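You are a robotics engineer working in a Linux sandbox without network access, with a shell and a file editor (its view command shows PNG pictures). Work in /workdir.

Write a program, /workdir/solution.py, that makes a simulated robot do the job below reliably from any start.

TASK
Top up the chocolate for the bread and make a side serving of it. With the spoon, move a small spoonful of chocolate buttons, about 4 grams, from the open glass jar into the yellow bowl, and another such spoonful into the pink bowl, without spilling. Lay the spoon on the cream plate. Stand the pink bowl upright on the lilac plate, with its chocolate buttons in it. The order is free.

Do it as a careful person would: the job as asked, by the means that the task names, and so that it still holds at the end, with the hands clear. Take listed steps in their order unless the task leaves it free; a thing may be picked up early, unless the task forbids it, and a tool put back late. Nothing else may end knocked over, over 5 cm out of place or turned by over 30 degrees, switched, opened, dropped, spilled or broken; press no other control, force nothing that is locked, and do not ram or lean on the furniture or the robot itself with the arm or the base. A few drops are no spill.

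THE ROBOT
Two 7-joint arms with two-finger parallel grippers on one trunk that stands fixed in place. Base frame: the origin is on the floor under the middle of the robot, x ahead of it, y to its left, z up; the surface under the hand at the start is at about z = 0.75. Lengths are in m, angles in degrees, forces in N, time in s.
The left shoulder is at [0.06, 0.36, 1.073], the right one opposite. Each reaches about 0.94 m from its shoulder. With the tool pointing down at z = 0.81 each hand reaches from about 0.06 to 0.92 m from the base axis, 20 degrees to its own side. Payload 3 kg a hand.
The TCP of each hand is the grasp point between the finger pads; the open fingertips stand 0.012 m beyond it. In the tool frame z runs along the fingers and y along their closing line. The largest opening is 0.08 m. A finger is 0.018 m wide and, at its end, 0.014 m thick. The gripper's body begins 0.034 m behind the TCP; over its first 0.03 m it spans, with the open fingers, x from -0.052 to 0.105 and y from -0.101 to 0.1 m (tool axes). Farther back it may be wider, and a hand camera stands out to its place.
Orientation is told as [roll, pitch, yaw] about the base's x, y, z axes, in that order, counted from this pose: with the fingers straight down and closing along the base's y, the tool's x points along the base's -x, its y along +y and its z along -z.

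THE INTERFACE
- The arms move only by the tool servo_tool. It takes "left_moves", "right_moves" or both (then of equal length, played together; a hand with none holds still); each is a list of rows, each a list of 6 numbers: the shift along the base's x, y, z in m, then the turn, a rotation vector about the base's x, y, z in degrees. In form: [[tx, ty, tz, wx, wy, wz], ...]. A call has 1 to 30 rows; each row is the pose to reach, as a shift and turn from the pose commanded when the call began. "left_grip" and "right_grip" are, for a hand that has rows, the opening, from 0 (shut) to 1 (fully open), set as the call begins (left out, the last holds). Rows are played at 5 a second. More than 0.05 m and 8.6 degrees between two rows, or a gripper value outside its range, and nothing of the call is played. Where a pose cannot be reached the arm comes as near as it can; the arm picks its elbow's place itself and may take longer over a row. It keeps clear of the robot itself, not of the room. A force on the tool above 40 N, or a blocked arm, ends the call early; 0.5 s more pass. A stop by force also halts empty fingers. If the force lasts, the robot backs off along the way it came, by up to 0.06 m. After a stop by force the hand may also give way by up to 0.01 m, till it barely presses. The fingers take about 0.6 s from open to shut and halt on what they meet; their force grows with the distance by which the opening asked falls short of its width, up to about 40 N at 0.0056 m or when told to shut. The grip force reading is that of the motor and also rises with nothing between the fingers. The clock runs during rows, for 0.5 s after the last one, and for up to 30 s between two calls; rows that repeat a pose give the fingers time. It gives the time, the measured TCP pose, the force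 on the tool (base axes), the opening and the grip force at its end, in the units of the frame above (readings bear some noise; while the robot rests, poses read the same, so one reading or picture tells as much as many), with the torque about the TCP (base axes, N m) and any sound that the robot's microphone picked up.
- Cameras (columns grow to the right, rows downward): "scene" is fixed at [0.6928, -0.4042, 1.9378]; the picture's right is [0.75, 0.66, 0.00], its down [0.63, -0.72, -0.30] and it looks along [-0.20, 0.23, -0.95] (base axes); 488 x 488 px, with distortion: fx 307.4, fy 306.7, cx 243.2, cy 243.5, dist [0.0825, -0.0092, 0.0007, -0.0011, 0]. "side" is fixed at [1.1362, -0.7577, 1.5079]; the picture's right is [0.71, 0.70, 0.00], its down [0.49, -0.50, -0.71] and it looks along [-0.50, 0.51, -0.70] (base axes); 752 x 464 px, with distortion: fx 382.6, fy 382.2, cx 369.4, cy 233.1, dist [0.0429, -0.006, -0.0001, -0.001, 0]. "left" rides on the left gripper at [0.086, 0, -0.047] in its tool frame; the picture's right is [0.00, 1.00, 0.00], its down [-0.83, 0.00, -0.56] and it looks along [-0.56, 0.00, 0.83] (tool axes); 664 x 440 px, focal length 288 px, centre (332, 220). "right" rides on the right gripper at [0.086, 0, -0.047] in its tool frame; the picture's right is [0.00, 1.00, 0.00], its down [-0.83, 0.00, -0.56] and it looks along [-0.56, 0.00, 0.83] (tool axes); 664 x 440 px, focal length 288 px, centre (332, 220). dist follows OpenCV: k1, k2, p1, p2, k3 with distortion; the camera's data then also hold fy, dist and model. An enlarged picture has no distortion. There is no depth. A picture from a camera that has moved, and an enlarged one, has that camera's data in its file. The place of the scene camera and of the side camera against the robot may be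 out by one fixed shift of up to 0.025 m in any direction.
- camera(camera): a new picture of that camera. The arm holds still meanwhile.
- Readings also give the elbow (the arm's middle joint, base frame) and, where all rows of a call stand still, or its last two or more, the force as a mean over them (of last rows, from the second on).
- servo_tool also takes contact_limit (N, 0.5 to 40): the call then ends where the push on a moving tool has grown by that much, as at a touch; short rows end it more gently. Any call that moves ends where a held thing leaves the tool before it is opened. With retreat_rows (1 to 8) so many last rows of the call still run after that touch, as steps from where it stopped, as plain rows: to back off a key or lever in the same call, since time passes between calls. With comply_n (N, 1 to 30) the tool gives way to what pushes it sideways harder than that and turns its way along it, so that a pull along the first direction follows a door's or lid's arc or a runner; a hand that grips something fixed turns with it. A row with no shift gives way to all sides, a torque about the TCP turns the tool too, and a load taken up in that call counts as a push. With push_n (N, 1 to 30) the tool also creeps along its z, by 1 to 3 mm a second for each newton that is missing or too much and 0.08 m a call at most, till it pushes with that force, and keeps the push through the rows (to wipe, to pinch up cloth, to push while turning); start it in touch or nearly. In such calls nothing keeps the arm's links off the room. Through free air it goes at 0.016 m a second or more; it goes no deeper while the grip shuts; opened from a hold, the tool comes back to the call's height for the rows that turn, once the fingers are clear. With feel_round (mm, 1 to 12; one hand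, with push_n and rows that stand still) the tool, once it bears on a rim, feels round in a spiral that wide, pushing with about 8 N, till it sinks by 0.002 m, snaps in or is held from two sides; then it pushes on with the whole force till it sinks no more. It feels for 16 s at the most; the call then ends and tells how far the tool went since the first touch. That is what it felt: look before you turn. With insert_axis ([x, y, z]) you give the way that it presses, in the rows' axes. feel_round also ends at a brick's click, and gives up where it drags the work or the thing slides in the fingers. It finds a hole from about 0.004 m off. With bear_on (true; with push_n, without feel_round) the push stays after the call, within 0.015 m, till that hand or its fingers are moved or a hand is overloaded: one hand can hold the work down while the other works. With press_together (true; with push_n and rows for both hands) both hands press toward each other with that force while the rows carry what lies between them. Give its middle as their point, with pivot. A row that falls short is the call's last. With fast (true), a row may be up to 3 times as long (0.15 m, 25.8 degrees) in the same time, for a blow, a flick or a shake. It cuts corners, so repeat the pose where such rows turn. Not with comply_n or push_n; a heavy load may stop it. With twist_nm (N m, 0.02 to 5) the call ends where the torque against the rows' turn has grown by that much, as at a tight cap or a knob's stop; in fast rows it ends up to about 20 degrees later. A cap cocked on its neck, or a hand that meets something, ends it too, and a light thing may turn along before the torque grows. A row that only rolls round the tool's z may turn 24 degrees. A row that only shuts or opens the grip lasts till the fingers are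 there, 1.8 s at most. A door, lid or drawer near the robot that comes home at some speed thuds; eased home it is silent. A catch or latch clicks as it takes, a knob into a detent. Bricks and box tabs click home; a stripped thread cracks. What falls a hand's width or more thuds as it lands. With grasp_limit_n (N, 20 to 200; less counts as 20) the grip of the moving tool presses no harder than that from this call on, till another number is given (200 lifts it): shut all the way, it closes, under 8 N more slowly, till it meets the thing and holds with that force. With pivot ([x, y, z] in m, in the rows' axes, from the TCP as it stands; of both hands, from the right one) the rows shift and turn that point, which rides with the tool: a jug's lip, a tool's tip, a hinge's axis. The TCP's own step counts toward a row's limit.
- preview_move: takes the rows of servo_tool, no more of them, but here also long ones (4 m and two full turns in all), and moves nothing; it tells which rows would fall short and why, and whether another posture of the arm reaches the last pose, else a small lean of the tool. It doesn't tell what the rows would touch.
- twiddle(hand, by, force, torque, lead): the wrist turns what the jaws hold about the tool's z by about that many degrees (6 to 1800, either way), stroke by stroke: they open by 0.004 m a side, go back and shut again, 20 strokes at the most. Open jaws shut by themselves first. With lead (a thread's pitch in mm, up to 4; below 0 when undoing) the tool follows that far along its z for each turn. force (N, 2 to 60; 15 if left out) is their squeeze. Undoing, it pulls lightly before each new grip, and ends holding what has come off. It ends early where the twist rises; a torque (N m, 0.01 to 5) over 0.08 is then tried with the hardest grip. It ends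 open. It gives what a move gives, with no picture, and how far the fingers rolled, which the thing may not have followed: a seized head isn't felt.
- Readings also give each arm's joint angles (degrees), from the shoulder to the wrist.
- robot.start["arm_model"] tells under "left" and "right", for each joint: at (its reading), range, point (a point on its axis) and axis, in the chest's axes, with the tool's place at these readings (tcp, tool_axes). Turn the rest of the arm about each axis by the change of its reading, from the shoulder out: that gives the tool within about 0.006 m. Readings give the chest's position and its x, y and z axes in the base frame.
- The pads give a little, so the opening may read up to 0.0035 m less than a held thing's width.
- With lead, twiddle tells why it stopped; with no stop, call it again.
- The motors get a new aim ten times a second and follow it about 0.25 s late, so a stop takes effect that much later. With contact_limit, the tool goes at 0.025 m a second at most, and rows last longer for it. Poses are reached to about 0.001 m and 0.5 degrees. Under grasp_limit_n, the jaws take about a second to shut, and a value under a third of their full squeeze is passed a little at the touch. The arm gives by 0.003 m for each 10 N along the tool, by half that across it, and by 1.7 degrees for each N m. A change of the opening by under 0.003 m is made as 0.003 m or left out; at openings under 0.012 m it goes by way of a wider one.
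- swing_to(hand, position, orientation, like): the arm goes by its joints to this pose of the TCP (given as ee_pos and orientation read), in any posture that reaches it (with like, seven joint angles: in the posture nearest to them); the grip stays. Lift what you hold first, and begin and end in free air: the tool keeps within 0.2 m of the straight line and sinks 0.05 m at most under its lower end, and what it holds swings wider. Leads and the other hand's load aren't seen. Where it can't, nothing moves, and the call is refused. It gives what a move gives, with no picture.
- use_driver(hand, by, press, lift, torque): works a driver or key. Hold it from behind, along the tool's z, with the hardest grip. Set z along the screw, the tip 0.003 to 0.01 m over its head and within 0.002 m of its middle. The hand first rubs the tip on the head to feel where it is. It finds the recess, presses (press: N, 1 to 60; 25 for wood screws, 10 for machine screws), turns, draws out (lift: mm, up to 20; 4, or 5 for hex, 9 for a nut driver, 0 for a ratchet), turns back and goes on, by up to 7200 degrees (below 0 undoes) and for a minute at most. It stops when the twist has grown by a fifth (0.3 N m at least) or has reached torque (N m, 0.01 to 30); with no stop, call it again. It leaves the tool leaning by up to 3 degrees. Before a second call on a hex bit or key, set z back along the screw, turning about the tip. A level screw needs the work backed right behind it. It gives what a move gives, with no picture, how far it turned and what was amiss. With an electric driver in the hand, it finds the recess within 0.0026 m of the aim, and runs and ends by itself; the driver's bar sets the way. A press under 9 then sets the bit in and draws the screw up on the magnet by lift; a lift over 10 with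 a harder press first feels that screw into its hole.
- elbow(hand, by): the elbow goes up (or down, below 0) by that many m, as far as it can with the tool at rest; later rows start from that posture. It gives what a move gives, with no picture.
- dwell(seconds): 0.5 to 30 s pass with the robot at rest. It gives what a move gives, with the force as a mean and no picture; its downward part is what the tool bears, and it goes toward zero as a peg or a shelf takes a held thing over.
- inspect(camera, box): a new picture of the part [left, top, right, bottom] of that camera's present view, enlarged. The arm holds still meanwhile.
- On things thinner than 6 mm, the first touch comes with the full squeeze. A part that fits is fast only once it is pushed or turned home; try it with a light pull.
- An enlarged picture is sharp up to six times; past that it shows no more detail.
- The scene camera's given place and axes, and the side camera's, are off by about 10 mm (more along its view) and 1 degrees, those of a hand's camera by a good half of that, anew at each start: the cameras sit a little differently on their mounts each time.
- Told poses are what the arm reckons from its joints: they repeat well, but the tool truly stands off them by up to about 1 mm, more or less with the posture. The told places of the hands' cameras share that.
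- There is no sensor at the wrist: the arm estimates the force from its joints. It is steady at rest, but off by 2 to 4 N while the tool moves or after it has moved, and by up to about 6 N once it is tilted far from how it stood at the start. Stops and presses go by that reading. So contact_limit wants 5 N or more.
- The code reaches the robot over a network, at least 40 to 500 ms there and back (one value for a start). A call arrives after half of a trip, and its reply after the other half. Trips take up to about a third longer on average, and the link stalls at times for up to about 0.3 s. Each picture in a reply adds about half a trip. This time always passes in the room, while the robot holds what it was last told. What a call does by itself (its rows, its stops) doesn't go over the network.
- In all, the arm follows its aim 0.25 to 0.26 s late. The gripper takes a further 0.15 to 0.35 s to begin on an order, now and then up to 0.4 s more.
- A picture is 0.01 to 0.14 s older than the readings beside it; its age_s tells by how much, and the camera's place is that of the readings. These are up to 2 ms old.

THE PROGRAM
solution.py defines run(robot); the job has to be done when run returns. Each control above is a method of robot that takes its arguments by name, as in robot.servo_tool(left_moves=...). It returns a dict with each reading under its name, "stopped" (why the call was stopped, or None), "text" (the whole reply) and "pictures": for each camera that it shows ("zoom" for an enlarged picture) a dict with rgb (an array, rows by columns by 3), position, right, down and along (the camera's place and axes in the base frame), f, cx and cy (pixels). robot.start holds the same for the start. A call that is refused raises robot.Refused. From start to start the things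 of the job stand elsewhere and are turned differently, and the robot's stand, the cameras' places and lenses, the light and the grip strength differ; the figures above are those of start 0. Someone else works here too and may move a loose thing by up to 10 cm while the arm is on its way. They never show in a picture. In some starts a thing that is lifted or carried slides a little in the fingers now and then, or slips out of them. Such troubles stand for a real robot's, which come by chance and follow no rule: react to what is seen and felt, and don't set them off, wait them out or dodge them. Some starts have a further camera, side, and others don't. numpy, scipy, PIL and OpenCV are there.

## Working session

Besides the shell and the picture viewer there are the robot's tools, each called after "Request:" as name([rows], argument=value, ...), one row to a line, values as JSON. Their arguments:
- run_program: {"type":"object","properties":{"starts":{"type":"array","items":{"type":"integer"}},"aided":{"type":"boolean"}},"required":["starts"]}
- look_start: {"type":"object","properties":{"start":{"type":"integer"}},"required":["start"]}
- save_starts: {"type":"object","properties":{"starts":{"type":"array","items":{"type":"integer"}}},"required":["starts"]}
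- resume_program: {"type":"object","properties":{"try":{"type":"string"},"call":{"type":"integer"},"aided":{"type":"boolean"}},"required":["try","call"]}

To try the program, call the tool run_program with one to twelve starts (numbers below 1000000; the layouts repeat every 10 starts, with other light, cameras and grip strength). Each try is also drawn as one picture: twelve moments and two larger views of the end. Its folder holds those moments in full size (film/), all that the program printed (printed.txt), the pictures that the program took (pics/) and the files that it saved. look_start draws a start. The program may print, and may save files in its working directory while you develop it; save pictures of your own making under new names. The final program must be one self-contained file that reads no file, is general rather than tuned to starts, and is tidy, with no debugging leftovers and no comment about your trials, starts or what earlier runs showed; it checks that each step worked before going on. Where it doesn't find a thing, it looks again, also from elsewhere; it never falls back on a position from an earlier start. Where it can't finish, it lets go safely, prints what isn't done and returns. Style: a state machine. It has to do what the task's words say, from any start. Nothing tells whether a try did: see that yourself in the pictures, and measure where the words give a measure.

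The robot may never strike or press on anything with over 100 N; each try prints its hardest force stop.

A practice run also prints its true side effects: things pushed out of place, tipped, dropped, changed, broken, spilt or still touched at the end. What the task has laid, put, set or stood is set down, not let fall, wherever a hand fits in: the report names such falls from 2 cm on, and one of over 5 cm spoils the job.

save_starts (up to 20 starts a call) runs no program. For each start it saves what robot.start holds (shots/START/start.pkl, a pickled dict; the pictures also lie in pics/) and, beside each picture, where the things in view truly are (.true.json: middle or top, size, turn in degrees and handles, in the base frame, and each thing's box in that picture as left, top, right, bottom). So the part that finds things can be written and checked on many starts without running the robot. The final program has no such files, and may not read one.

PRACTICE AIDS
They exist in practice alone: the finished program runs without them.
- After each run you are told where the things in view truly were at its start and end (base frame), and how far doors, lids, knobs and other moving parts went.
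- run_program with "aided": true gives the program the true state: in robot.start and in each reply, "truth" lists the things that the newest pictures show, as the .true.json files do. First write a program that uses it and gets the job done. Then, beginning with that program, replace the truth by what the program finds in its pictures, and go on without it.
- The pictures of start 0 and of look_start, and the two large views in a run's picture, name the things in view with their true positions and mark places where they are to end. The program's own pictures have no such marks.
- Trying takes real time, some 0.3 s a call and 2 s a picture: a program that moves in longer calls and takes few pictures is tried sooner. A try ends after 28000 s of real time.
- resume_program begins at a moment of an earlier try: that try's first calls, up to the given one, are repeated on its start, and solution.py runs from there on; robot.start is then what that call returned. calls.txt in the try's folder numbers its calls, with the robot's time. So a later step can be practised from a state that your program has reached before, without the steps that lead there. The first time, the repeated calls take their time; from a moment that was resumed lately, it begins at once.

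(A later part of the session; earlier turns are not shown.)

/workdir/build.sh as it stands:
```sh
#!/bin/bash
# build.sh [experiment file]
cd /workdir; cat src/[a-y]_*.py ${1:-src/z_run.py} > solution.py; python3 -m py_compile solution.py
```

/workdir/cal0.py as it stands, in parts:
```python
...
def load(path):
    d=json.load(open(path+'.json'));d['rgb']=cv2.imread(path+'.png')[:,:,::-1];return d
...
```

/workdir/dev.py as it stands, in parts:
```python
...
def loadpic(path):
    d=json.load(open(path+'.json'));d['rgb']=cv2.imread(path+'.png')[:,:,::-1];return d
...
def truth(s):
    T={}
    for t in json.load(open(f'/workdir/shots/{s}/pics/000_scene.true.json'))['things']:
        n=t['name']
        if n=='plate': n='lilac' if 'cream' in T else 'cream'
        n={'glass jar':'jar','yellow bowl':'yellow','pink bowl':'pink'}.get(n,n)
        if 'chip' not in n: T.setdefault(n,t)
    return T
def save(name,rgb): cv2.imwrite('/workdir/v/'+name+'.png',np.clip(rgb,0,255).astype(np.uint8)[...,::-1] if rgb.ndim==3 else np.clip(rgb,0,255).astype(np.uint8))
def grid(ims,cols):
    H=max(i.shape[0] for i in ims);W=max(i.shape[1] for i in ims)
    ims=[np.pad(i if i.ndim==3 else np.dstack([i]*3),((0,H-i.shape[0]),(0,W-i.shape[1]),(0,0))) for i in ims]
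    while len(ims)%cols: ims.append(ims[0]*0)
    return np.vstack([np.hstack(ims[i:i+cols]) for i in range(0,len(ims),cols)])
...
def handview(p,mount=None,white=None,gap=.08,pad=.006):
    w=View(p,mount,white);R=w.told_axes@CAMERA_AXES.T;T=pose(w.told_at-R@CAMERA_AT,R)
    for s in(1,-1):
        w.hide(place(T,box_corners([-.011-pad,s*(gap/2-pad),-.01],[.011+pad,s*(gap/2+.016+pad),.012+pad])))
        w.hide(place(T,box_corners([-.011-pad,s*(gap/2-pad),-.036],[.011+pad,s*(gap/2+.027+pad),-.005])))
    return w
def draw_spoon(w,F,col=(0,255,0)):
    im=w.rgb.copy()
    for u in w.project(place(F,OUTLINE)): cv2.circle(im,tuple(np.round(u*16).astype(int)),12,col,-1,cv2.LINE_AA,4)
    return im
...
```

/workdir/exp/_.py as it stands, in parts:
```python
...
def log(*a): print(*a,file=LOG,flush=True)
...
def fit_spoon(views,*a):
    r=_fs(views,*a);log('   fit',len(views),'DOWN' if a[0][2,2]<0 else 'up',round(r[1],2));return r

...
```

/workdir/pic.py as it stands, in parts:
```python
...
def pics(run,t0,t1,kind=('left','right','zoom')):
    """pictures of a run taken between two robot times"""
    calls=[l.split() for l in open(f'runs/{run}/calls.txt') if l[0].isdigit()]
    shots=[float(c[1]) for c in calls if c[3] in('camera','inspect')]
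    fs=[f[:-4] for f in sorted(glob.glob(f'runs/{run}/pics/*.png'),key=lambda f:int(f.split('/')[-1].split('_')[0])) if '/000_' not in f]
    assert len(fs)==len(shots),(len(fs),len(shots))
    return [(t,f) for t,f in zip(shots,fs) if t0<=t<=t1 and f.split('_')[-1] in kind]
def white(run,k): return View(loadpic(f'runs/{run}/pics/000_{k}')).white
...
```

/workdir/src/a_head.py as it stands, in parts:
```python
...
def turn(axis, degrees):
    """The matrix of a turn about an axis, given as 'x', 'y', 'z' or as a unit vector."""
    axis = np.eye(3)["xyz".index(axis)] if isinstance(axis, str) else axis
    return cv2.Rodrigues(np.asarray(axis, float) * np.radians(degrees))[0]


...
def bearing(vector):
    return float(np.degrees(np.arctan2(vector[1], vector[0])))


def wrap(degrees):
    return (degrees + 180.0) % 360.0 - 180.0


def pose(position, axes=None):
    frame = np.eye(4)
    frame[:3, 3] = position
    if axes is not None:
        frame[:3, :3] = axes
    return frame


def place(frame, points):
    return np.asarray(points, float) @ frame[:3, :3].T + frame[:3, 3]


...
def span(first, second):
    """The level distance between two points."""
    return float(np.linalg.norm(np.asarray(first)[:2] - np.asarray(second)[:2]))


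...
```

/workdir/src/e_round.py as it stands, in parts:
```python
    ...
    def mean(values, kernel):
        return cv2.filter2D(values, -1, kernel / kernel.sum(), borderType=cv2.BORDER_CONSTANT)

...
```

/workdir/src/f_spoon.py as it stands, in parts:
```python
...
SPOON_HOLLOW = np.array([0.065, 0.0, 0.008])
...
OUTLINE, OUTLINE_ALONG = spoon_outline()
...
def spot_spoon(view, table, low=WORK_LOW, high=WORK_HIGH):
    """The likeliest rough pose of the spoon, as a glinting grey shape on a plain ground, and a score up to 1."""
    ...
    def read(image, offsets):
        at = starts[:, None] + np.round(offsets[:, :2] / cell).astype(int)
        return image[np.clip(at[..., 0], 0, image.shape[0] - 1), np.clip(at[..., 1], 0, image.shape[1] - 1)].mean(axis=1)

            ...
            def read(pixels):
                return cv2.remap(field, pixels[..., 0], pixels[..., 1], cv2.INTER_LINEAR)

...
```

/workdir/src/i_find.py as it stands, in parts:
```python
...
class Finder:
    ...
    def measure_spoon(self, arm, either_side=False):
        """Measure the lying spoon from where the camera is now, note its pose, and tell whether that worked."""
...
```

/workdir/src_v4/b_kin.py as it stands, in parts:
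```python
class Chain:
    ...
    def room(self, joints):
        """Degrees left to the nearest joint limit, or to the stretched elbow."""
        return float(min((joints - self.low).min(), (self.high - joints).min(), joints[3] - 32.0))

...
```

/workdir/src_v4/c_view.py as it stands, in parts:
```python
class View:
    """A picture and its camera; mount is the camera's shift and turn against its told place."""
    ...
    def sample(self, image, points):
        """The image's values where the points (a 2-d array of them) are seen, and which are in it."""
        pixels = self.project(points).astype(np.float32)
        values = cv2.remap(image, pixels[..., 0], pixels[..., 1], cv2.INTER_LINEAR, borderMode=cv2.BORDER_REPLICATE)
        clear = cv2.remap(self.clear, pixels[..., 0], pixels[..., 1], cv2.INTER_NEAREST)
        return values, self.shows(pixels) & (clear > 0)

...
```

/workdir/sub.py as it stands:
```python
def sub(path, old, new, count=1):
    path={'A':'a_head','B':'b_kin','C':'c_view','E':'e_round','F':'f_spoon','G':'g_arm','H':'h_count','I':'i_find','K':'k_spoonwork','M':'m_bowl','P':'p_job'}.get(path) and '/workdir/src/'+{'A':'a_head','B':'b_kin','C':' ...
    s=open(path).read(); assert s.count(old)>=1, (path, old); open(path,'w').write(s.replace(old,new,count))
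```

View /workdir/v/a.png

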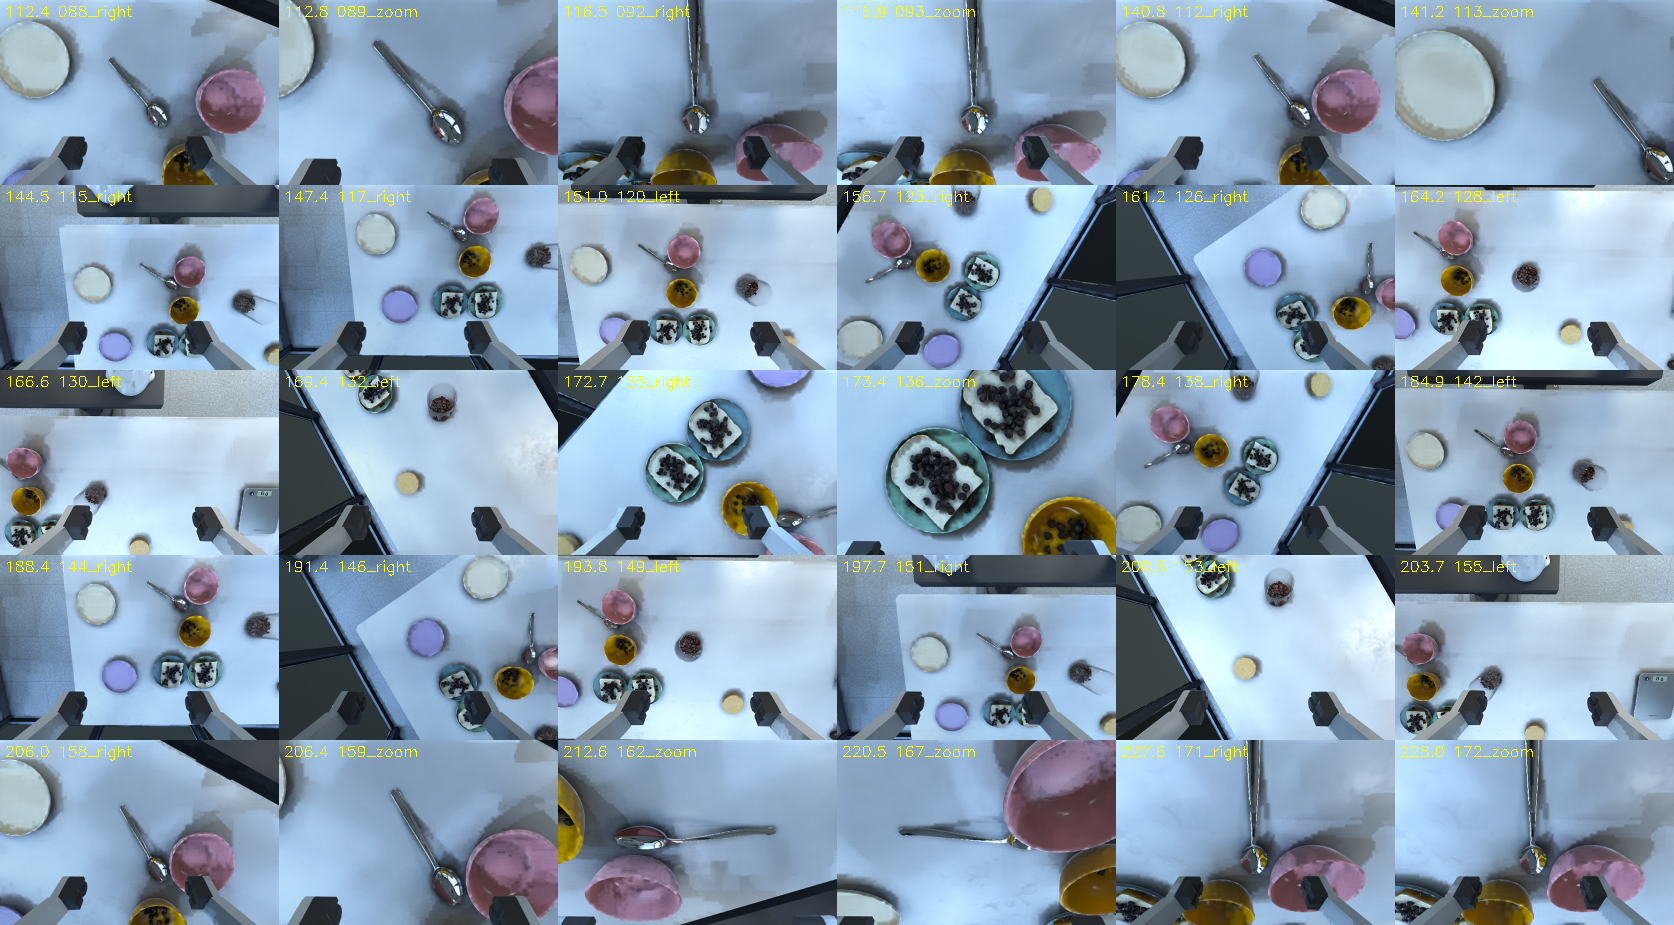

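```bash
cd /workdir && cat mk_spoonset.py; cat pic.py; cat lib0.py | head -40; grep -l spoonset t*.py
```

```text
from dev import *
out=[]
M=pickle.load(open('mounts.pkl','rb'))
for s in(0,1,2,3,9):
    T=truth(s);fs=[f[:-4] for f in sorted(glob.glob(f'runs/008_start{s}/pics/*_left.png'))]
    white=View(loadpic(fs[0])).white;J=np.array([*T['jar']['centre'][:2],.75])
    rims=[]
    for f in fs[2:6]:
        w=handview(loadpic(f),None,white);c,_=spot_round(w,'jar',.75,J-.03,J+.03);rims.append(trace_rim(w,'jar',c,.016,.004))
    m,c,mis=fit_mount([r for r in rims if r.support>.3],'jar',J)
    S=pose([*T['spoon']['centre'][:2],.75],turn('z',T['spoon']['yaw']))
    for f in fs[6:]: out.append((f'{s}/{f[-8:-5]}',loadpic(f),m,white,S))
for s in range(10,20):
    V=pickle.load(open(f'runs/007_start{s}/views.pkl','rb'));T=V['truth']
    S=pose([*T['spoon']['centre'][:2],.75],turn('z',T['spoon']['yaw']));white=View(V['overL']).white
    for k in('spoon0','spoon0_z'): out.append((f'{s}/{k[5:]}',V[k],M[s,'jar'],white,S))
pickle.dump(out,open('spoonset.pkl','wb'))
from dev import *
def pics(run,t0,t1,kind=('left','right','zoom')):
    """pictures of a run taken between two robot times"""
    calls=[l.split() for l in open(f'runs/{run}/calls.txt') if l[0].isdigit()]
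    shots=[float(c[1]) for c in calls if c[3] in('camera','inspect')]
    fs=[f[:-4] for f in sorted(glob.glob(f'runs/{run}/pics/*.png'),key=lambda f:int(f.split('/')[-1].split('_')[0])) if '/000_' not in f]
    assert len(fs)==len(shots),(len(fs),len(shots))
    return [(t,f) for t,f in zip(shots,fs) if t0<=t<=t1 and f.split('_')[-1] in kind]
def white(run,k): return View(loadpic(f'runs/{run}/pics/000_{k}')).white
if __name__=='__main__':
    run,t0,t1=sys.argv[1],float(sys.argv[2]),float(sys.argv[3]);sc=float(sys.argv[4]) if len(sys.argv)>4 else .6
    ims=[]
    for t,f in pics(run,t0,t1):
        im=cv2.resize(cv2.imread(f+'.png')[...,::-1],None,fx=sc,fy=sc,interpolation=cv2.INTER_AREA);cv2.putText(im,f'{t} '+f.split('/')[-1],(4,16),0,.5,(255,255,0),1);ims.append(im)
    save('a',grid(ims,int(2.6/sc)))
import numpy as np, cv2
from scipy.spatial.transform import Rotation as Rot
R0=np.diag([-1.,1,-1])
def ori2R(o): return Rot.from_euler('xyz',o,degrees=True).as_matrix()@R0
def R2ori(R): return Rot.from_matrix(R@R0).as_euler('xyz',degrees=True)
def rz(a): return Rot.from_euler('z',a,degrees=True).as_matrix()
def ry(a): return Rot.from_euler('y',a,degrees=True).as_matrix()
def rx(a): return Rot.from_euler('x',a,degrees=True).as_matrix()
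class Arm:
    def __init__(s,robot,h):
        s.r=robot;s.h=h;s.upd(robot.start)
    def upd(s,d):
        s.d=d;s.p=np.array(d[s.h+'_ee_pos']);s.R=ori2R(d[s.h+'_orientation'])
    def go(s,p,R=None,grip=None,step=0.04,ang=7,**kw):
        R=s.R if R is None else R
        dp=np.array(p)-s.p;w=Rot.from_matrix(R@s.R.T).as_rotvec(degrees=True)
        n=max(1,int(np.ceil(max(np.linalg.norm(dp)/step,np.linalg.norm(w)/ang))))
        k=int(np.ceil(n/30));m=int(np.ceil(n/k))
        for j in range(k):
            rows=[list(map(float,np.r_[dp,w]*(i+1)/m/k)) for i in range(m)]
            a={s.h+'_moves':rows}
            if grip is not None:a[s.h+'_grip']=grip
            d=s.r.servo_tool(**a,**kw);s.upd(d)
            if d['stopped']:print('stopped',d['stopped']);break
        return d
CT=np.c_[[0,1,0],[-.829,0,-.559],[-.559,0,.829]]
def campose(tgt,dist,az,el):
    """camera looks along azimuth az, el degrees below level"""
    a=rz(az)@np.array([np.cos(np.radians(el)),0,-np.sin(np.radians(el))]);r=rz(az)@np.array([0,1.,0])
    C=np.c_[r,np.cross(a,r),a];R=Rot.from_matrix(C@CT.T).as_matrix()
    return np.array(tgt)-a*dist-R@[.086,0,-.047],R
```

```bash
cd /workdir && cat dev.py | head -50; cat > t18.py <<'E'
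from pic import *
import re
out=[]
for d in sorted(glob.glob('runs/029_*')):
    run=d[5:];L=open(d+'/log.txt').read();side=pickle.load(open(d+'/side.pkl','rb'))
    lines=L.split('\n')
    # spans: from a recover line to the next successful fetch
    k=0;t0=None;first=None
    for l in lines:
        if ' recover ' in l: t0=float(l.split()[0]);first=None
        if 'SIDE' in l and 'DOWN' in l:
            if first is None: first=side[k]['guess']
            k+=1
        if 'fetch_spoon ->' in l and t0 is not None and first is not None:
            for t,f in pics(run,t0,float(l.split()[0]),('left','right')):
                out.append((f'{run[-3:]}/{t}',f,white(run,f.split('_')[-1]),first))
            t0=None
for d in sorted(glob.glob('runs/02[369]_*')):
    run=d[5:]
    try: P=pics(run,0,12,('left','right'))
    except Exception as e: continue
    s=int(run.split('start')[1])%10
    T=truth(s);S=pose([*T['spoon']['centre'][:2],.75],turn('z',T['spoon']['yaw']))
    for t,f in P[:2]: out.append((f'{run[-3:]}s/{t}',f,white(run,f.split('_')[-1]),S))
out=[(n,loadpic(f),w,S) for n,f,w,S in out]
pickle.dump(out,open('spot.pkl','wb'));print(len(out))
E
python t18.py
```

```text
import glob,json,pickle,sys
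src=''.join(open(f).read() for f in sorted(glob.glob('/workdir/src/[a-y]_*.py')))
exec(compile(src,'allsrc','exec'))
def loadpic(path):
    d=json.load(open(path+'.json'));d['rgb']=cv2.imread(path+'.png')[:,:,::-1];return d
def start(s): return pickle.load(open(f'/workdir/shots/{s}/start.pkl','rb'))
def truth(s):
    T={}
    for t in json.load(open(f'/workdir/shots/{s}/pics/000_scene.true.json'))['things']:
        n=t['name']
        if n=='plate': n='lilac' if 'cream' in T else 'cream'
        n={'glass jar':'jar','yellow bowl':'yellow','pink bowl':'pink'}.get(n,n)
        if 'chip' not in n: T.setdefault(n,t)
    return T
def save(name,rgb): cv2.imwrite('/workdir/v/'+name+'.png',np.clip(rgb,0,255).astype(np.uint8)[...,::-1] if rgb.ndim==3 else np.clip(rgb,0,255).astype(np.uint8))
def grid(ims,cols):
    H=max(i.shape[0] for i in ims);W=max(i.shape[1] for i in ims)
    ims=[np.pad(i if i.ndim==3 else np.dstack([i]*3),((0,H-i.shape[0]),(0,W-i.shape[1]),(0,0))) for i in ims]
    while len(ims)%cols: ims.append(ims[0]*0)
    return np.vstack([np.hstack(ims[i:i+cols]) for i in range(0,len(ims),cols)])
np.set_printoptions(precision=4,suppress=True,linewidth=160)
NM={'jar':'jar','yellow':'yellow bowl','pink':'pink bowl','cream':'cream plate','lilac':'lilac plate'}
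def handview(p,mount=None,white=None,gap=.08,pad=.006):
    w=View(p,mount,white);R=w.told_axes@CAMERA_AXES.T;T=pose(w.told_at-R@CAMERA_AT,R)
    for s in(1,-1):
        w.hide(place(T,box_corners([-.011-pad,s*(gap/2-pad),-.01],[.011+pad,s*(gap/2+.016+pad),.012+pad])))
        w.hide(place(T,box_corners([-.011-pad,s*(gap/2-pad),-.036],[.011+pad,s*(gap/2+.027+pad),-.005])))
    return w
def draw_spoon(w,F,col=(0,255,0)):
    im=w.rgb.copy()
    for u in w.project(place(F,OUTLINE)): cv2.circle(im,tuple(np.round(u*16).astype(int)),12,col,-1,cv2.LINE_AA,4)
    return im
def unpack(d):
    v=View.__new__(View);v.__dict__.update(d);v.rgb=cv2.imdecode(d['rgb'],1);v.clear=cv2.imdecode(d['clear'],0);return v
84
```

```bash
cd /workdir && cat > t19.py <<'E'
from dev import *
D=pickle.load(open('spot.pkl','rb'))
V=[(n,handview(p,None,w),S) for n,p,w,S in D]
def ev(f,verbose=True):
    good=[];bad=[];miss=[];loc=[]
    for n,v,S in V:
        vis=v.sample(v.clear,place(S,OUTLINE)[None])[1].mean()
        F,sc=f(v,.75)
        ok=F is not None and span(F[:3,3],S[:3,3])<.025 and abs(wrap(bearing(F[:3,0])-bearing(S[:3,0])))<15
        if ok: good.append(round(sc,2))
        else:
            bad.append(round(sc,2))
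            if vis>.9: miss.append((n,round(sc,2)))
        if vis>.9:
            c=S[:3,3]+[.02,-.015,0];F,sc=f(v,.75,c-.05,c+.05)
            ok=F is not None and span(F[:3,3],S[:3,3])<.025 and abs(wrap(bearing(F[:3,0])-bearing(S[:3,0])))<15
            if not ok or sc<.5: loc.append((n,ok,round(sc,2)))
    print('good',len(good),sorted(good)[:25],'\nbad',sorted(bad)[::-1],'\nmiss',miss,'\nlocal',loc)
if __name__=='__main__': ev(spot_spoon)
E
OMP_NUM_THREADS=1 python t19.py
```

```text
good 58 [0.32, 0.35, 0.49, 0.5, 0.53, 0.55, 0.59, 0.69, 0.7, 0.71, 0.73, 0.73, 0.75, 0.78, 0.83, 0.83, 0.85, 0.88, 0.89, 0.89, 0.89, 0.9, 0.91, 0.91, 0.91] 
bad [0.85, 0.67, 0.67, 0.67, 0.66, 0.64, 0.63, 0.57, 0.56, 0.52, 0.51, 0.51, 0.47, 0.46, 0.45, 0.43, 0.41, 0.4, 0.39, 0.39, 0.39, 0.37, 0.34, 0.33, 0.25, 0.25] 
miss [('112/140.8', 0.66), ('112/144.5', 0.67), ('112/147.4', 0.67), ('112/156.7', 0.63), ('112/161.2', 0.56), ('112/164.2', 0.34), ('112/178.4', 0.51), ('112/188.4', 0.64), ('112/191.4', 0.51), ('112/193.8', 0.33), ('112/197.7', 0.67)] 
local [('112/140.8', False, 0.66), ('112/144.5', False, 0.66), ('112/147.4', False, 0.66), ('112/156.7', False, 0.28), ('112/161.2', False, 0.43), ('112/164.2', False, 0.31), ('112/178.4', False, 0.27), ('112/188.4', False, 0.64), ('112/191.4', False, 0.52), ('112/193.8', False, 0.33), ('112/197.7', False, 0.68), ('112/227.6', True, 0.49)]
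```

```bash
cd /workdir && cat > t20.py <<'E'
from t19 import *
ims=[]
for n,v,S in V:
    if n in('112/140.8','112/144.5','112/147.4','112/156.7','112/161.2','112/188.4'):
        F,sc=spot_spoon(v,.75);im=draw_spoon(v,F,(255,0,0));v2=View.__new__(View);v2.__dict__.update(v.__dict__);v2.rgb=im;im=draw_spoon(v2,S);ims.append(im)
save('a',grid(ims,3))
E
OMP_NUM_THREADS=1 python t20.py
```

```text
(no output)
```

View /workdir/v/a.png

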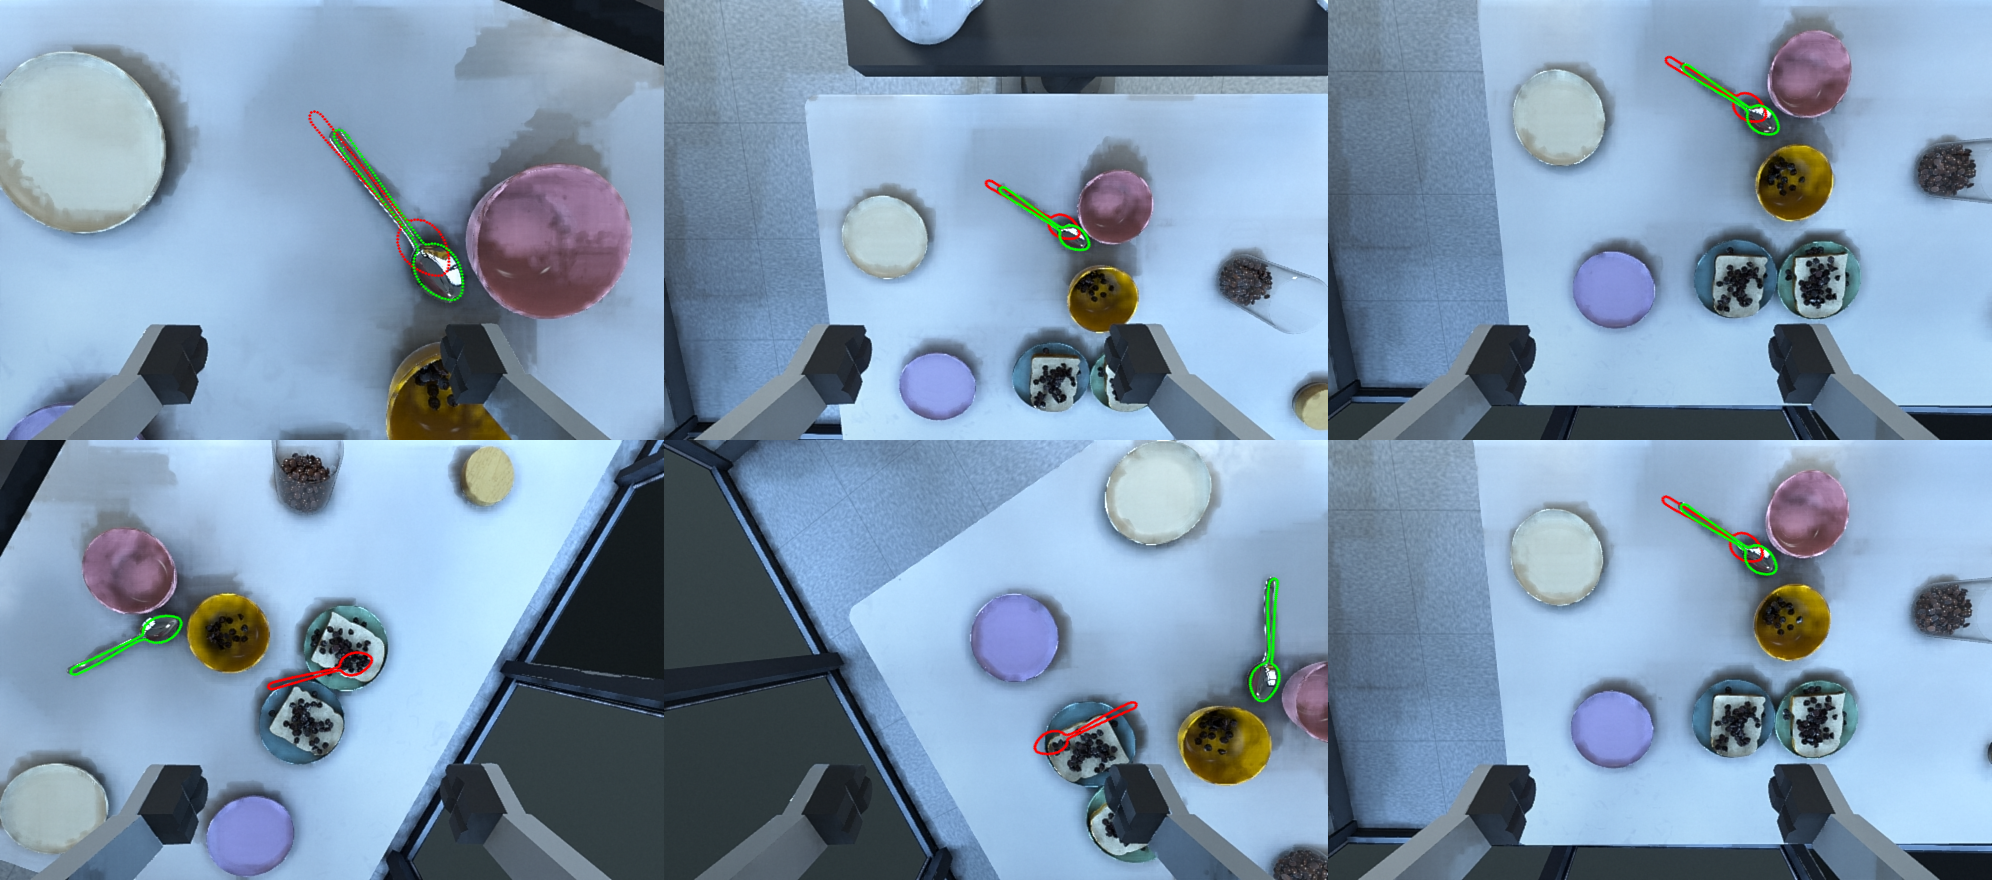

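```bash
cd /workdir && cat > t21.py <<'E'
from t19 import *
import time
for sx in (.005,.012,.018):
    rows=[]
    for n,v,S in V:
        F,sc=spot_spoon(v,.75)
        if F is None: continue
        near=span(F[:3,3],S[:3,3])<.045 and abs(wrap(bearing(F[:3,0])-bearing(S[:3,0])))<15
        G,fs=fit_spoon([v],F,(sx,.005,.0005,1,.5,3))
        rows.append((near,n,round(sc,2),round(fs,2),round(1000*span(G[:3,3],S[:3,3]))))
    print(sx,'true',sorted((r[3],r[2],r[4],r[1]) for r in rows if r[0])[:22])
    print(sx,'false',sorted(((r[3],r[2],r[1]) for r in rows if not r[0]),reverse=True))
E
OMP_NUM_THREADS=1 python t21.py
```

```text
0.005 true [(0.03, 0.67, 22, '112/147.4'), (0.05, 0.64, 23, '112/188.4'), (0.07, 0.4, 10, '133s/5.6'), (0.08, 0.49, 15, '112/184.9'), (0.08, 0.95, 6, '145s/2.1'), (0.09, 0.55, 20, '132s/5.2'), (0.11, 0.83, 7, '118/151.7'), (0.11, 0.95, 6, '113s/2.0'), (0.11, 0.97, 3, '134s/1.9'), (0.11, 0.97, 10, '115s/2.0'), (0.12, 0.91, 5, '136s/2.2'), (0.13, 0.7, 3, '113/162.9'), (0.13, 0.73, 12, '115s/5.2'), (0.13, 0.97, 7, '110s/5.4'), (0.13, 0.97, 10, '141s/2.4'), (0.13, 0.99, 3, '112/266.7'), (0.14, 0.67, 6, '112/144.5'), (0.14, 0.91, 2, '116/165.5'), (0.14, 0.99, 2, '112s/2.2'), (0.15, 0.32, 15, '136s/5.8'), (0.15, 0.69, 6, '112s/5.6'), (0.15, 0.78, 8, '117/144.0')]
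0.005 false [(0.11, 0.57, '134s/5.2'), (0.1, 0.52, '114s/5.3'), (0.03, 0.33, '112/193.8'), (0.01, 0.45, '112/172.7'), (0.01, 0.34, '112/164.2'), (-0.0, 0.56, '112/161.2'), (-0.0, 0.43, '112/166.6'), (-0.0, 0.41, '149s/5.3'), (0.0, 0.37, '112/203.7'), (-0.01, 0.47, '118s/6.2'), (-0.01, 0.25, '112/169.4'), (-0.02, 0.46, '113s/5.6'), (-0.02, 0.39, '139s/5.9'), (-0.03, 0.51, '112/191.4'), (-0.04, 0.25, '112/200.8'), (-0.05, 0.63, '112/156.7'), (-0.05, 0.39, '138s/4.9'), (-0.05, 0.39, '119s/5.2'), (-0.07, 0.51, '112/178.4')]
0.012 true [(0.07, 0.4, 10, '133s/5.6'), (0.08, 0.95, 6, '145s/2.1'), (0.09, 0.55, 21, '132s/5.2'), (0.1, 0.91, 7, '116/165.5'), (0.11, 0.83, 6, '118/151.7'), (0.11, 0.97, 2, '134s/1.9'), (0.11, 0.97, 10, '115s/2.0'), (0.12, 0.91, 5, '136s/2.2'), (0.13, 0.67, 5, '112/147.4'), (0.13, 0.7, 3, '113/162.9'), (0.13, 0.73, 12, '115s/5.2'), (0.13, 0.95, 6, '113s/2.0'), (0.13, 0.97, 7, '110s/5.4'), (0.13, 0.97, 10, '141s/2.4'), (0.13, 0.99, 3, '112/266.7'), (0.14, 0.64, 5, '112/188.4'), (0.14, 0.67, 5, '112/144.5'), (0.14, 0.99, 2, '112s/2.2'), (0.14, 0.99, 6, '131s/2.3'), (0.15, 0.32, 15, '136s/5.8'), (0.15, 0.69, 6, '112s/5.6'), (0.15, 0.94, 9, '113/144.4')]
0.012 false [(0.11, 0.57, '134s/5.2'), (0.1, 0.52, '114s/5.3'), (0.07, 0.43, '112/166.6'), (0.07, 0.37, '112/203.7'), (0.03, 0.46, '113s/5.6'), (0.03, 0.39, '139s/5.9'), (0.02, 0.33, '112/193.8'), (0.01, 0.34, '112/164.2'), (0.01, 0.25, '112/200.8'), (-0.0, 0.56, '112/161.2'), (0.0, 0.45, '112/172.7'), (-0.0, 0.41, '149s/5.3'), (-0.01, 0.51, '112/191.4'), (-0.01, 0.47, '118s/6.2'), (-0.01, 0.39, '119s/5.2'), (-0.01, 0.25, '112/169.4'), (-0.05, 0.63, '112/156.7'), (-0.05, 0.39, '138s/4.9'), (-0.07, 0.51, '112/178.4')]
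0.018 true [(0.07, 0.4, 10, '133s/5.6'), (0.08, 0.95, 6, '145s/2.1'), (0.09, 0.55, 21, '132s/5.2'), (0.11, 0.83, 7, '118/151.7'), (0.11, 0.91, 7, '116/165.5'), (0.11, 0.97, 2, '134s/1.9'), (0.11, 0.97, 10, '115s/2.0'), (0.12, 0.91, 5, '136s/2.2'), (0.13, 0.67, 5, '112/147.4'), (0.13, 0.7, 3, '113/162.9'), (0.13, 0.73, 12, '115s/5.2'), (0.13, 0.97, 7, '110s/5.4'), (0.13, 0.97, 10, '141s/2.4'), (0.13, 0.99, 3, '112/266.7'), (0.14, 0.64, 5, '112/188.4'), (0.14, 0.67, 5, '112/144.5'), (0.14, 0.95, 6, '113s/2.0'), (0.14, 0.99, 2, '112s/2.2'), (0.15, 0.32, 15, '136s/5.8'), (0.15, 0.69, 6, '112s/5.6'), (0.15, 0.94, 9, '113/144.4'), (0.15, 0.98, 5, '116s/2.5')]
0.018 false [(0.12, 0.57, '134s/5.2'), (0.1, 0.52, '114s/5.3'), (0.07, 0.45, '112/172.7'), (0.07, 0.43, '112/166.6'), (0.07, 0.37, '112/203.7'), (0.05, 0.51, '112/191.4'), (0.03, 0.56, '112/161.2'), (0.03, 0.46, '113s/5.6'), (0.03, 0.39, '139s/5.9'), (0.02, 0.33, '112/193.8'), (0.01, 0.39, '138s/4.9'), (0.01, 0.34, '112/164.2'), (0.01, 0.25, '112/200.8'), (-0.0, 0.47, '118s/6.2'), (-0.0, 0.41, '149s/5.3'), (0.0, 0.25, '112/169.4'), (-0.01, 0.39, '119s/5.2'), (-0.05, 0.63, '112/156.7'), (-0.06, 0.51, '112/178.4')]
```

```bash
cd /workdir && python - <<'E'
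from sub import sub
sub('F','''            best = float(score.max()), pose(hollow - axes[:, 0] * SPOON_HOLLOW[0], axes)
    return best[1], best[0]
''','''            best = float(score.max()), pose(hollow - axes[:, 0] * SPOON_HOLLOW[0], axes)
    if best[1] is None:
        return None, 0.0
    spoon, match = fit_spoon([view], best[1], (0.012, 0.005, 0.0005, 1.0, 0.5, 3.0))
    return spoon, best[0] - 2 * max(0.0, 0.12 - match)
''')
sub('I','''    def measure_spoon(self, arm, either_side=False):
        """Measure the lying spoon from where the camera is now, note its pose, and tell whether that worked."""''','''    def measure_spoon(self, arm, least_score, either_side=False):
        """Measure the lying spoon from where the camera is now, note its pose, and tell whether that worked."""''')
sub('I','''        guesses = [room.spoon] + [rough] * (score > 0.5)''','''        guesses = [room.spoon] + [rough] * (score > 0.35)''')
sub('I','''        if score < 0.14:
''','''        if score < least_score:
''')
sub('I','''            if arm and self.measure_spoon(arm, self.room.spoon_fell):''','''            if arm and self.measure_spoon(arm, 0.14 - 0.012 * attempt, self.room.spoon_fell):''')
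sub('K','''        if not self.finder.measure_spoon(arm):''','''        if not self.finder.measure_spoon(arm, 0.075):''')
E
OMP_NUM_THREADS=1 python t19.py
```

```text
good 65 [0.3, 0.32, 0.35, 0.49, 0.49, 0.5, 0.53, 0.59, 0.64, 0.66, 0.67, 0.67, 0.67, 0.69, 0.7, 0.71, 0.73, 0.73, 0.75, 0.78, 0.8, 0.83, 0.85, 0.85, 0.86] 
bad [0.55, 0.47, 0.33, 0.31, 0.29, 0.28, 0.27, 0.25, 0.22, 0.2, 0.2, 0.16, 0.14, 0.13, 0.12, 0.12, 0.06, 0.03, -0.01] 
miss [('112/156.7', 0.29), ('112/161.2', 0.31), ('112/164.2', 0.12), ('112/178.4', 0.14), ('112/191.4', 0.25), ('112/193.8', 0.13)] 
local [('112/156.7', True, 0.28), ('112/161.2', False, 0.2), ('112/164.2', False, 0.12), ('112/178.4', False, 0.07), ('112/191.4', False, 0.25), ('112/193.8', False, 0.13), ('112/227.6', True, 0.49), ('132s/5.2', True, 0.48)]
```

```bash
cd /workdir && cat src/b_kin.py src/h_count.py; ./build.sh; python - <<'E'
import ast,re
s=open('solution.py').read();t=ast.parse(s)
names=set()
for n in ast.walk(t):
    if isinstance(n,(ast.FunctionDef,ast.ClassDef)): names.add(n.name)
    if isinstance(n,ast.Name) and isinstance(n.ctx,ast.Store): names.add(n.id)
    if isinstance(n,ast.Attribute) and isinstance(n.ctx,ast.Store): names.add(n.attr)
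    if isinstance(n,ast.arg): names.add(n.arg)
    if isinstance(n,ast.alias): names.add(n.name)
print([n for n in names if len(re.findall(r'\b'+n+r'\b',s))<2])
for i,l in enumerate(s.split('\n'),1):
    if len(l)>120: print(i,len(l),l.strip()[:60])
print(len(s.split('\n')))
E
```

```text
class Chain:
    """The kinematics of one arm, for choosing postures and checking ways beforehand."""

    def __init__(self, model, chest):
        self.zero = np.array(model["at"], float)
        self.low, self.high = np.array(model["range"], float).T
        self.points = np.array(model["point"], float) + chest
        self.axes = np.array(model["axis"], float)
        self.axes /= np.linalg.norm(self.axes, axis=1)[:, None]
        self.tool = pose(np.array(model["tcp"]) + chest,
                         Rotation.from_matrix(np.array(model["tool_axes"]).T).as_matrix())
        self.shoulder = self.points[0]
        self.easy = (self.low + self.high) / 2
        self.easy[1] = 15.0

    def forward(self, joints):
        """The tool's pose, and each joint's point and axis."""
        spin, shift = np.eye(3), np.zeros(3)
        points, axes = np.empty((7, 3)), np.empty((7, 3))
        for k, angle in enumerate(np.radians(joints - self.zero)):
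            points[k], axes[k] = spin @ self.points[k] + shift, spin @ self.axes[k]
            spin = spin @ cv2.Rodrigues(self.axes[k] * angle)[0]
            shift = points[k] - spin @ self.points[k]
        return pose(shift, spin) @ self.tool, points, axes

    def solve(self, goal, joints, relax=0.0, rounds=40):
        """Joint angles near the given ones that reach the goal, or None; relax eases the posture."""
        joints = np.array(joints, float)
        for k in range(rounds):
            tool, points, axes = self.forward(joints)
            error = np.r_[goal[:3, 3] - tool[:3, 3], 0.3 * cv2.Rodrigues(goal[:3, :3] @ tool[:3, :3].T)[0].ravel()]
            easing = relax if k < rounds - 10 else 0.0
            if np.linalg.norm(error) < 3e-4 and not easing:
                return joints
            jacobian = np.r_[np.cross(axes, tool[:3, 3] - points).T, 0.3 * axes.T]
            inverse = jacobian.T @ np.linalg.inv(jacobian @ jacobian.T + 1e-4 * np.eye(6))
            step = inverse @ error
            if easing:
                off = (joints - self.easy) / (self.high - self.low) * 2
                pull = -(0.3 * off * [1, 0, 3, 0, 1, 1, 1] + off ** 7)
                step += easing * (pull - inverse @ (jacobian @ pull))
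            step = np.degrees(step)
            joints = np.clip(joints + step * min(1.0, 20.0 / max(np.abs(step).max(), 1e-9)), self.low, self.high)
        return None

    def room(self, joints):
        """Degrees left to the nearest joint limit, or to the stretched elbow."""
        return float(min((joints - self.low).min(), (self.high - joints).min(), joints[3] - 32.0))

    def posture(self, goal):
        """The easiest elbow-up posture at the goal, or None."""
        if np.linalg.norm(goal[:3, 3] - 0.21 * goal[:3, 2] - self.shoulder) > 0.81:
            return None
        azimuth = bearing(goal[:3, 3] - self.shoulder)
        yaw = bearing(goal[:3, 1]) - 90 - azimuth
        sense = np.sign(self.axes[0, 2]), np.sign(self.forward(self.easy)[2][6] @ -self.forward(self.easy)[0][:3, 2])
        best = None
        for wrist in (wrap(sense[1] * yaw - self.easy[6]) + self.easy[6], self.easy[6] - 100, self.easy[6] + 100):
            seed = np.clip([sense[0] * azimuth, 15, 0, 115, 0, 70, wrist], self.low + 5, self.high - 5)
            joints = self.solve(goal, seed, relax=0.5)
            if joints is not None and self.forward(joints)[1][3, 2] > self.shoulder[2] + 0.08:
                if best is None or self.room(joints) > self.room(best) + 3:
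                    best = joints
                if self.room(best) > 25:
                    break
        return best

    def follow(self, joints, way):
        """The postures on a way that is followed from the given one, or None where it can't be."""
        postures = []
        for goal in way:
            joints = self.solve(goal, joints, rounds=12)
            if joints is None:
                return None
            postures.append(joints)
        return postures


BUTTON_RADIUS, BUTTON_RISE = 0.0051, 0.0026
BUTTON_COST, BUTTON_DOUBT = 0.125, 0.05
RIM_SPOTS = np.exp(2j * np.pi * np.arange(24) / 24)
FACE_SPOTS = 0.92 * np.sqrt((np.arange(28) + 0.5) / 28) * np.exp(2.4j * np.arange(28))


def ramp(values, none, full):
    return np.clip((values - none) / (full - none), 0, 1)


def unit(vectors):
    return vectors / np.linalg.norm(vectors, axis=-1, keepdims=True)


def values_at(image, spots):
    """An image's values at pixels that are given as complex numbers."""
    return cv2.remap(image, spots.real.astype(np.float32), spots.imag.astype(np.float32), cv2.INTER_LINEAR)


def spoon_inside(x, y):
    """The height of the spoon's inner face, and how far the places lie outside its edge."""
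    width, edge, under = spoon_section(x)
    return under + (edge - under) * np.minimum((y / (width + 1e-4)) ** 2, 1), np.abs(y) - width


class HeapView:
    """What one view tells of buttons on the spoon. A button is a row of its middle and its axis, in the spoon's frame."""

    def __init__(self, view, spoon):
        self.view, self.spoon = view, spoon
        hollow = place(spoon, SPOON_HOLLOW)
        scale = view.metres_per_pixel(hollow)
        size = 2 * int(0.04 / scale) + 1
        self.corner = np.round(view.project(hollow)) - size // 2
        patch = cv2.getRectSubPix(view.rgb, (size, size), (self.corner + size // 2).tolist()) / np.float32(view.white)
        red, _, blue = np.moveaxis(np.log(cv2.GaussianBlur(patch, (0, 0), 0.8) + 0.02), -1, 0)
        warmth = red - blue
        # Mirror images in the steel are as brown as the buttons, but lack their sheen.
        brown, dull = ramp(warmth, 0.12, 0.36) * ramp(blue, -0.2, -0.5), ramp(blue, -1.7, -2.4)
        self.colour = np.float32(brown * (1.15 - 0.82 * dull) - 0.22)
        slopes = np.array([cv2.Sobel(image, -1, 1, 0) + 1j * cv2.Sobel(image, -1, 0, 1) for image in (blue, warmth)]) / 8
        edges = (slopes ** 2).sum(axis=0) / ((np.abs(slopes) ** 2).sum(axis=0) + 0.06 ** 2)
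        self.edges = [cv2.GaussianBlur(np.float32(np.dstack([edges.real, edges.imag])), (0, 0), blur / scale)
                      for blur in (0.0006, 0.00025)]

    def ellipses(self, buttons):
        """The buttons' outlines: middle, direction and length of the short half axis, long half axis, and distance."""
        x, y, distance = ((place(self.spoon, buttons[:, :3]) - self.view.at) @ self.view.axes).T[..., None]
        axis = (buttons[:, 3:] @ self.spoon[:3, :3].T @ self.view.axes).T[..., None]
        slant, scale = (x + 1j * y) / distance, self.view.focal[0] / distance
        lean = axis[0] + 1j * axis[1] - axis[2] * slant + 1e-9
        short = np.sqrt(BUTTON_RADIUS ** 2 + (BUTTON_RISE ** 2 - BUTTON_RADIUS ** 2) * np.minimum(np.abs(lean), 1) ** 2)
        middle = slant * self.view.focal[0] + complex(*(self.view.middle - self.corner))
        return (np.complex64(middle), np.complex64(lean / np.abs(lean)), np.float32(scale * short),
                np.float32(scale * BUTTON_RADIUS), np.float32(distance))

    def rims(self, ellipses, sharp):
        """Pixels round the outlines, and how much the edges there speak for them."""
        middle, lean, short, long, _ = ellipses
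        spots = middle + lean * np.complex64(short * RIM_SPOTS.real + 1j * long * RIM_SPOTS.imag)
        outward = lean * np.complex64(RIM_SPOTS.real + 1j * short / long * RIM_SPOTS.imag)
        fit = (values_at(self.edges[sharp], spots).view(np.complex64)[..., 0] * outward.conj() / outward).real
        return spots, (fit - 0.51) * np.abs(outward) / len(RIM_SPOTS)

    def judge(self, others, sharp):
        """A function that tells how much more of the view each of some buttons would explain beside the others."""
        nearest, colour = np.ones_like(self.colour), self.colour.copy()
        their_spots = their_worth = their_distance = np.zeros(0)
        if len(others):
            ellipses = self.ellipses(others)
            spots, worth = self.rims(ellipses, sharp)
            for k in np.argsort(-ellipses[4][:, 0]):
                outline = np.round(np.c_[spots[k].real, spots[k].imag]).astype(np.int32)
                cv2.fillConvexPoly(nearest, outline, float(ellipses[4][k, 0]))
                cv2.fillConvexPoly(colour, outline, 0.0)
            seen = values_at(nearest, spots) > ellipses[4] - 1e-5
            their_spots, their_worth, their_distance = spots[seen], worth[seen], (ellipses[4] + 0 * worth)[seen]

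        def gains(buttons):
            middle, lean, short, long, distance = ellipses = self.ellipses(buttons)
            spots, worth = self.rims(ellipses, sharp)
            face = values_at(colour, middle + lean * (short * FACE_SPOTS.real + 1j * long * FACE_SPOTS.imag)) * short / long
            theirs = (their_spots - middle) * lean.conj()
            hidden = ((theirs.real / short) ** 2 + (theirs.imag / long) ** 2 < 1) & (their_distance > distance)
            return face.mean(axis=1) + (worth * (values_at(nearest, spots) > distance)).sum(axis=1) - hidden @ their_worth

        return gains


class Heap:
    """Counts the buttons on the spoon, by laying out buttons till they explain the colours and edges in all views."""

    def __init__(self, views, spoon):
        self.views, self.random = [HeapView(view, spoon) for view in views], np.random.default_rng(0)
        x, y, over = np.mgrid[40:97:1.5, -19.5:20:1.5, 4:16:1.5] / 1000
        height, outside = spoon_inside(x, y)
        self.places = np.stack([x, y, height + over], -1)[outside < 0]
        self.best = {0: (0.0, np.zeros((0, 6)))}

    def judge(self, others, sharp):
        """A function that gives the worth of further buttons; they may not float, nor reach into the spoon or the others."""
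        judges = [view.judge(others, sharp) for view in self.views]

        def gains(buttons):
            height, outside = spoon_inside(*buttons[:, :2].T)
            over = 1000 * (buttons[:, 2] - height)
            faults, afloat = 0.03 * (np.minimum(over - 4, 0) ** 2 + np.maximum(1000 * outside, 0) ** 2), over - 5
            for other in others:
                towards = buttons[:, :3] - other[:3] + 1e-9
                reach = sum(np.sqrt(BUTTON_RADIUS ** 2 + (BUTTON_RISE ** 2 - BUTTON_RADIUS ** 2) * (unit(towards) * axis).sum(axis=1) ** 2)
                            for axis in (buttons[:, 3:], other[3:]))
                gap = 1000 * (np.linalg.norm(towards, axis=1) - reach)
                faults, afloat = faults + 0.035 * np.minimum(gap + 1.0, 0) ** 2, np.minimum(afloat, gap)
            return np.mean([judge(buttons) for judge in judges], axis=0) - faults - 0.035 * np.maximum(afloat, 0)

        return gains

    def polish(self, button, judges):
        """The best button near the given one, and its worth."""
        for step, (sharp, count) in enumerate(((0, 400), (0, 200), (1, 200), (1, 150), (1, 150), (1, 100))):
            spread = np.repeat([0.0012 * 0.65 ** step, 0.5 ** step if step else 2.0], 3)
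            tries = button + spread * self.random.standard_normal((count, 6)) * (np.arange(count) > 0)[:, None]
            tries[:, 3:] = unit(tries[:, 3:])
            gains = judges[sharp](tries)
            button = tries[gains.argmax()]
        return gains.max(), button

    def another(self, buttons):
        """The best further button, and its worth."""
        judges, found = [self.judge(buttons, sharp) for sharp in (0, 1)], []
        tries = np.c_[self.places, unit(self.random.standard_normal(self.places.shape))]
        gains = judges[0](tries)
        for _ in range(4):
            button = tries[gains.argmax()]
            found.append(self.polish(button, judges))
            gains[np.linalg.norm(self.places - button[:3], axis=1) < 0.0035] = -np.inf
        return max(found, key=lambda entry: entry[0])

    def settle(self, buttons, near):
        """Polish the buttons near a place, and keep the layout if it is the best of its size."""
        for k in np.flatnonzero(np.linalg.norm(buttons[:, :3] - near[:3], axis=1) < 0.014):
            judges = [self.judge(np.delete(buttons, k, 0), sharp) for sharp in (0, 1)]
            gain, button = self.polish(buttons[k], judges)
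            if gain > judges[1](buttons[k:k + 1])[0]:
                buttons[k] = button
        worth = sum(self.judge(buttons[:k], 1)(buttons[k:k + 1])[0] - BUTTON_COST for k in range(len(buttons)))
        if worth > self.best.get(len(buttons), (-np.inf,))[0]:
            self.best[len(buttons)] = worth, buttons.copy()

    def grow(self, buttons):
        """Add buttons one by one, up to the first that isn't worth its cost."""
        gain = 1.0
        while gain > BUTTON_COST and len(buttons) < 13:
            gain, button = self.another(buttons)
            buttons = np.r_[buttons, [button]]
            self.settle(buttons, button)

    def counts(self):
        """The numbers of buttons that there may be, the likeliest first."""
        self.grow(self.best[0][1])
        for attempt in range(10):
            buttons = max(self.best.values(), key=lambda entry: entry[0])[1]
            if not 0 < len(buttons) < 10:
                break
            worths = [self.judge(np.delete(buttons, k, 0), 1)(buttons[k:k + 1])[0] for k in range(len(buttons))]
            weak = buttons[np.argsort(worths)[attempt // 3 % len(buttons)]]
            rest = buttons[np.argsort(np.linalg.norm(buttons[:, :3] - weak[:3], axis=1))[1 + attempt % 3:]]
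            self.settle(rest, weak)
            self.grow(rest)
        ranks = sorted(((worth, count) for count, (worth, _) in self.best.items()), reverse=True)
        return [count for worth, count in ranks if worth > ranks[0][0] - BUTTON_DOUBT]
['numpy']
492 121 return image[np.clip(at[..., 0], 0, image.shape[0] - 1), np.
576 121 yield (-0.011 - pad, side * (gap / 2 - pad), -0.036), (0.011
631 123 return min((cdist(mine, theirs) - radii[:, None] - their_rad
784 126 for box in list(finger_boxes(arm.gap, 0.005 if arm is self e
841 128 rims = [centre + KINDS[name].patch * flat(angle) for name, c
901 122 """What one view tells of buttons on the spoon. A button is 
915 121 slopes = np.array([cv2.Sobel(image, -1, 1, 0) + 1j * cv2.Sob
956 124 face = values_at(colour, middle + lean * (short * FACE_SPOTS
959 122 return face.mean(axis=1) + (worth * (values_at(nearest, spot
975 125 """A function that gives the worth of further buttons; they 
984 139 reach = sum(np.sqrt(BUTTON_RADIUS ** 2 + (BUTTON_RISE ** 2 -
1072 121 return sorted((self.rig.left, self.rig.right), key=lambda ar
1088 123 if not arm.laden and arm.aim(np.array([x, y, self.room.table
1149 126 if arm.go(camera_pose(rim_middle + flat(azimuth + by + 90) *
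1210 123 room.spoon = max((self.fit_lying(views, [spoon], face_down) 
1427 129 options.append((min(arm.chain.room(joints), 15) + 500 * min(
1436 123 places.sort(key=lambda spoon: max(span(spoon[:3, 3], arm.cha
1441 130 if (self.room.clearance(place(spoon, SPOON_POINTS) * [1, 1, 
1651 125 options.append((min(ease, 15.0) + 500 * min(free, 0.02) - ab
1669 130 options.append((min(ease, 20.0) + 1000 * min(free, 0.015) + 
1838 121 failures = sum(old == (arm, grasp) and span(where, spoon[:3,
1893 127 return totals[0] <= SERVING[1] and totals.max() <= SERVING[1
2002
```

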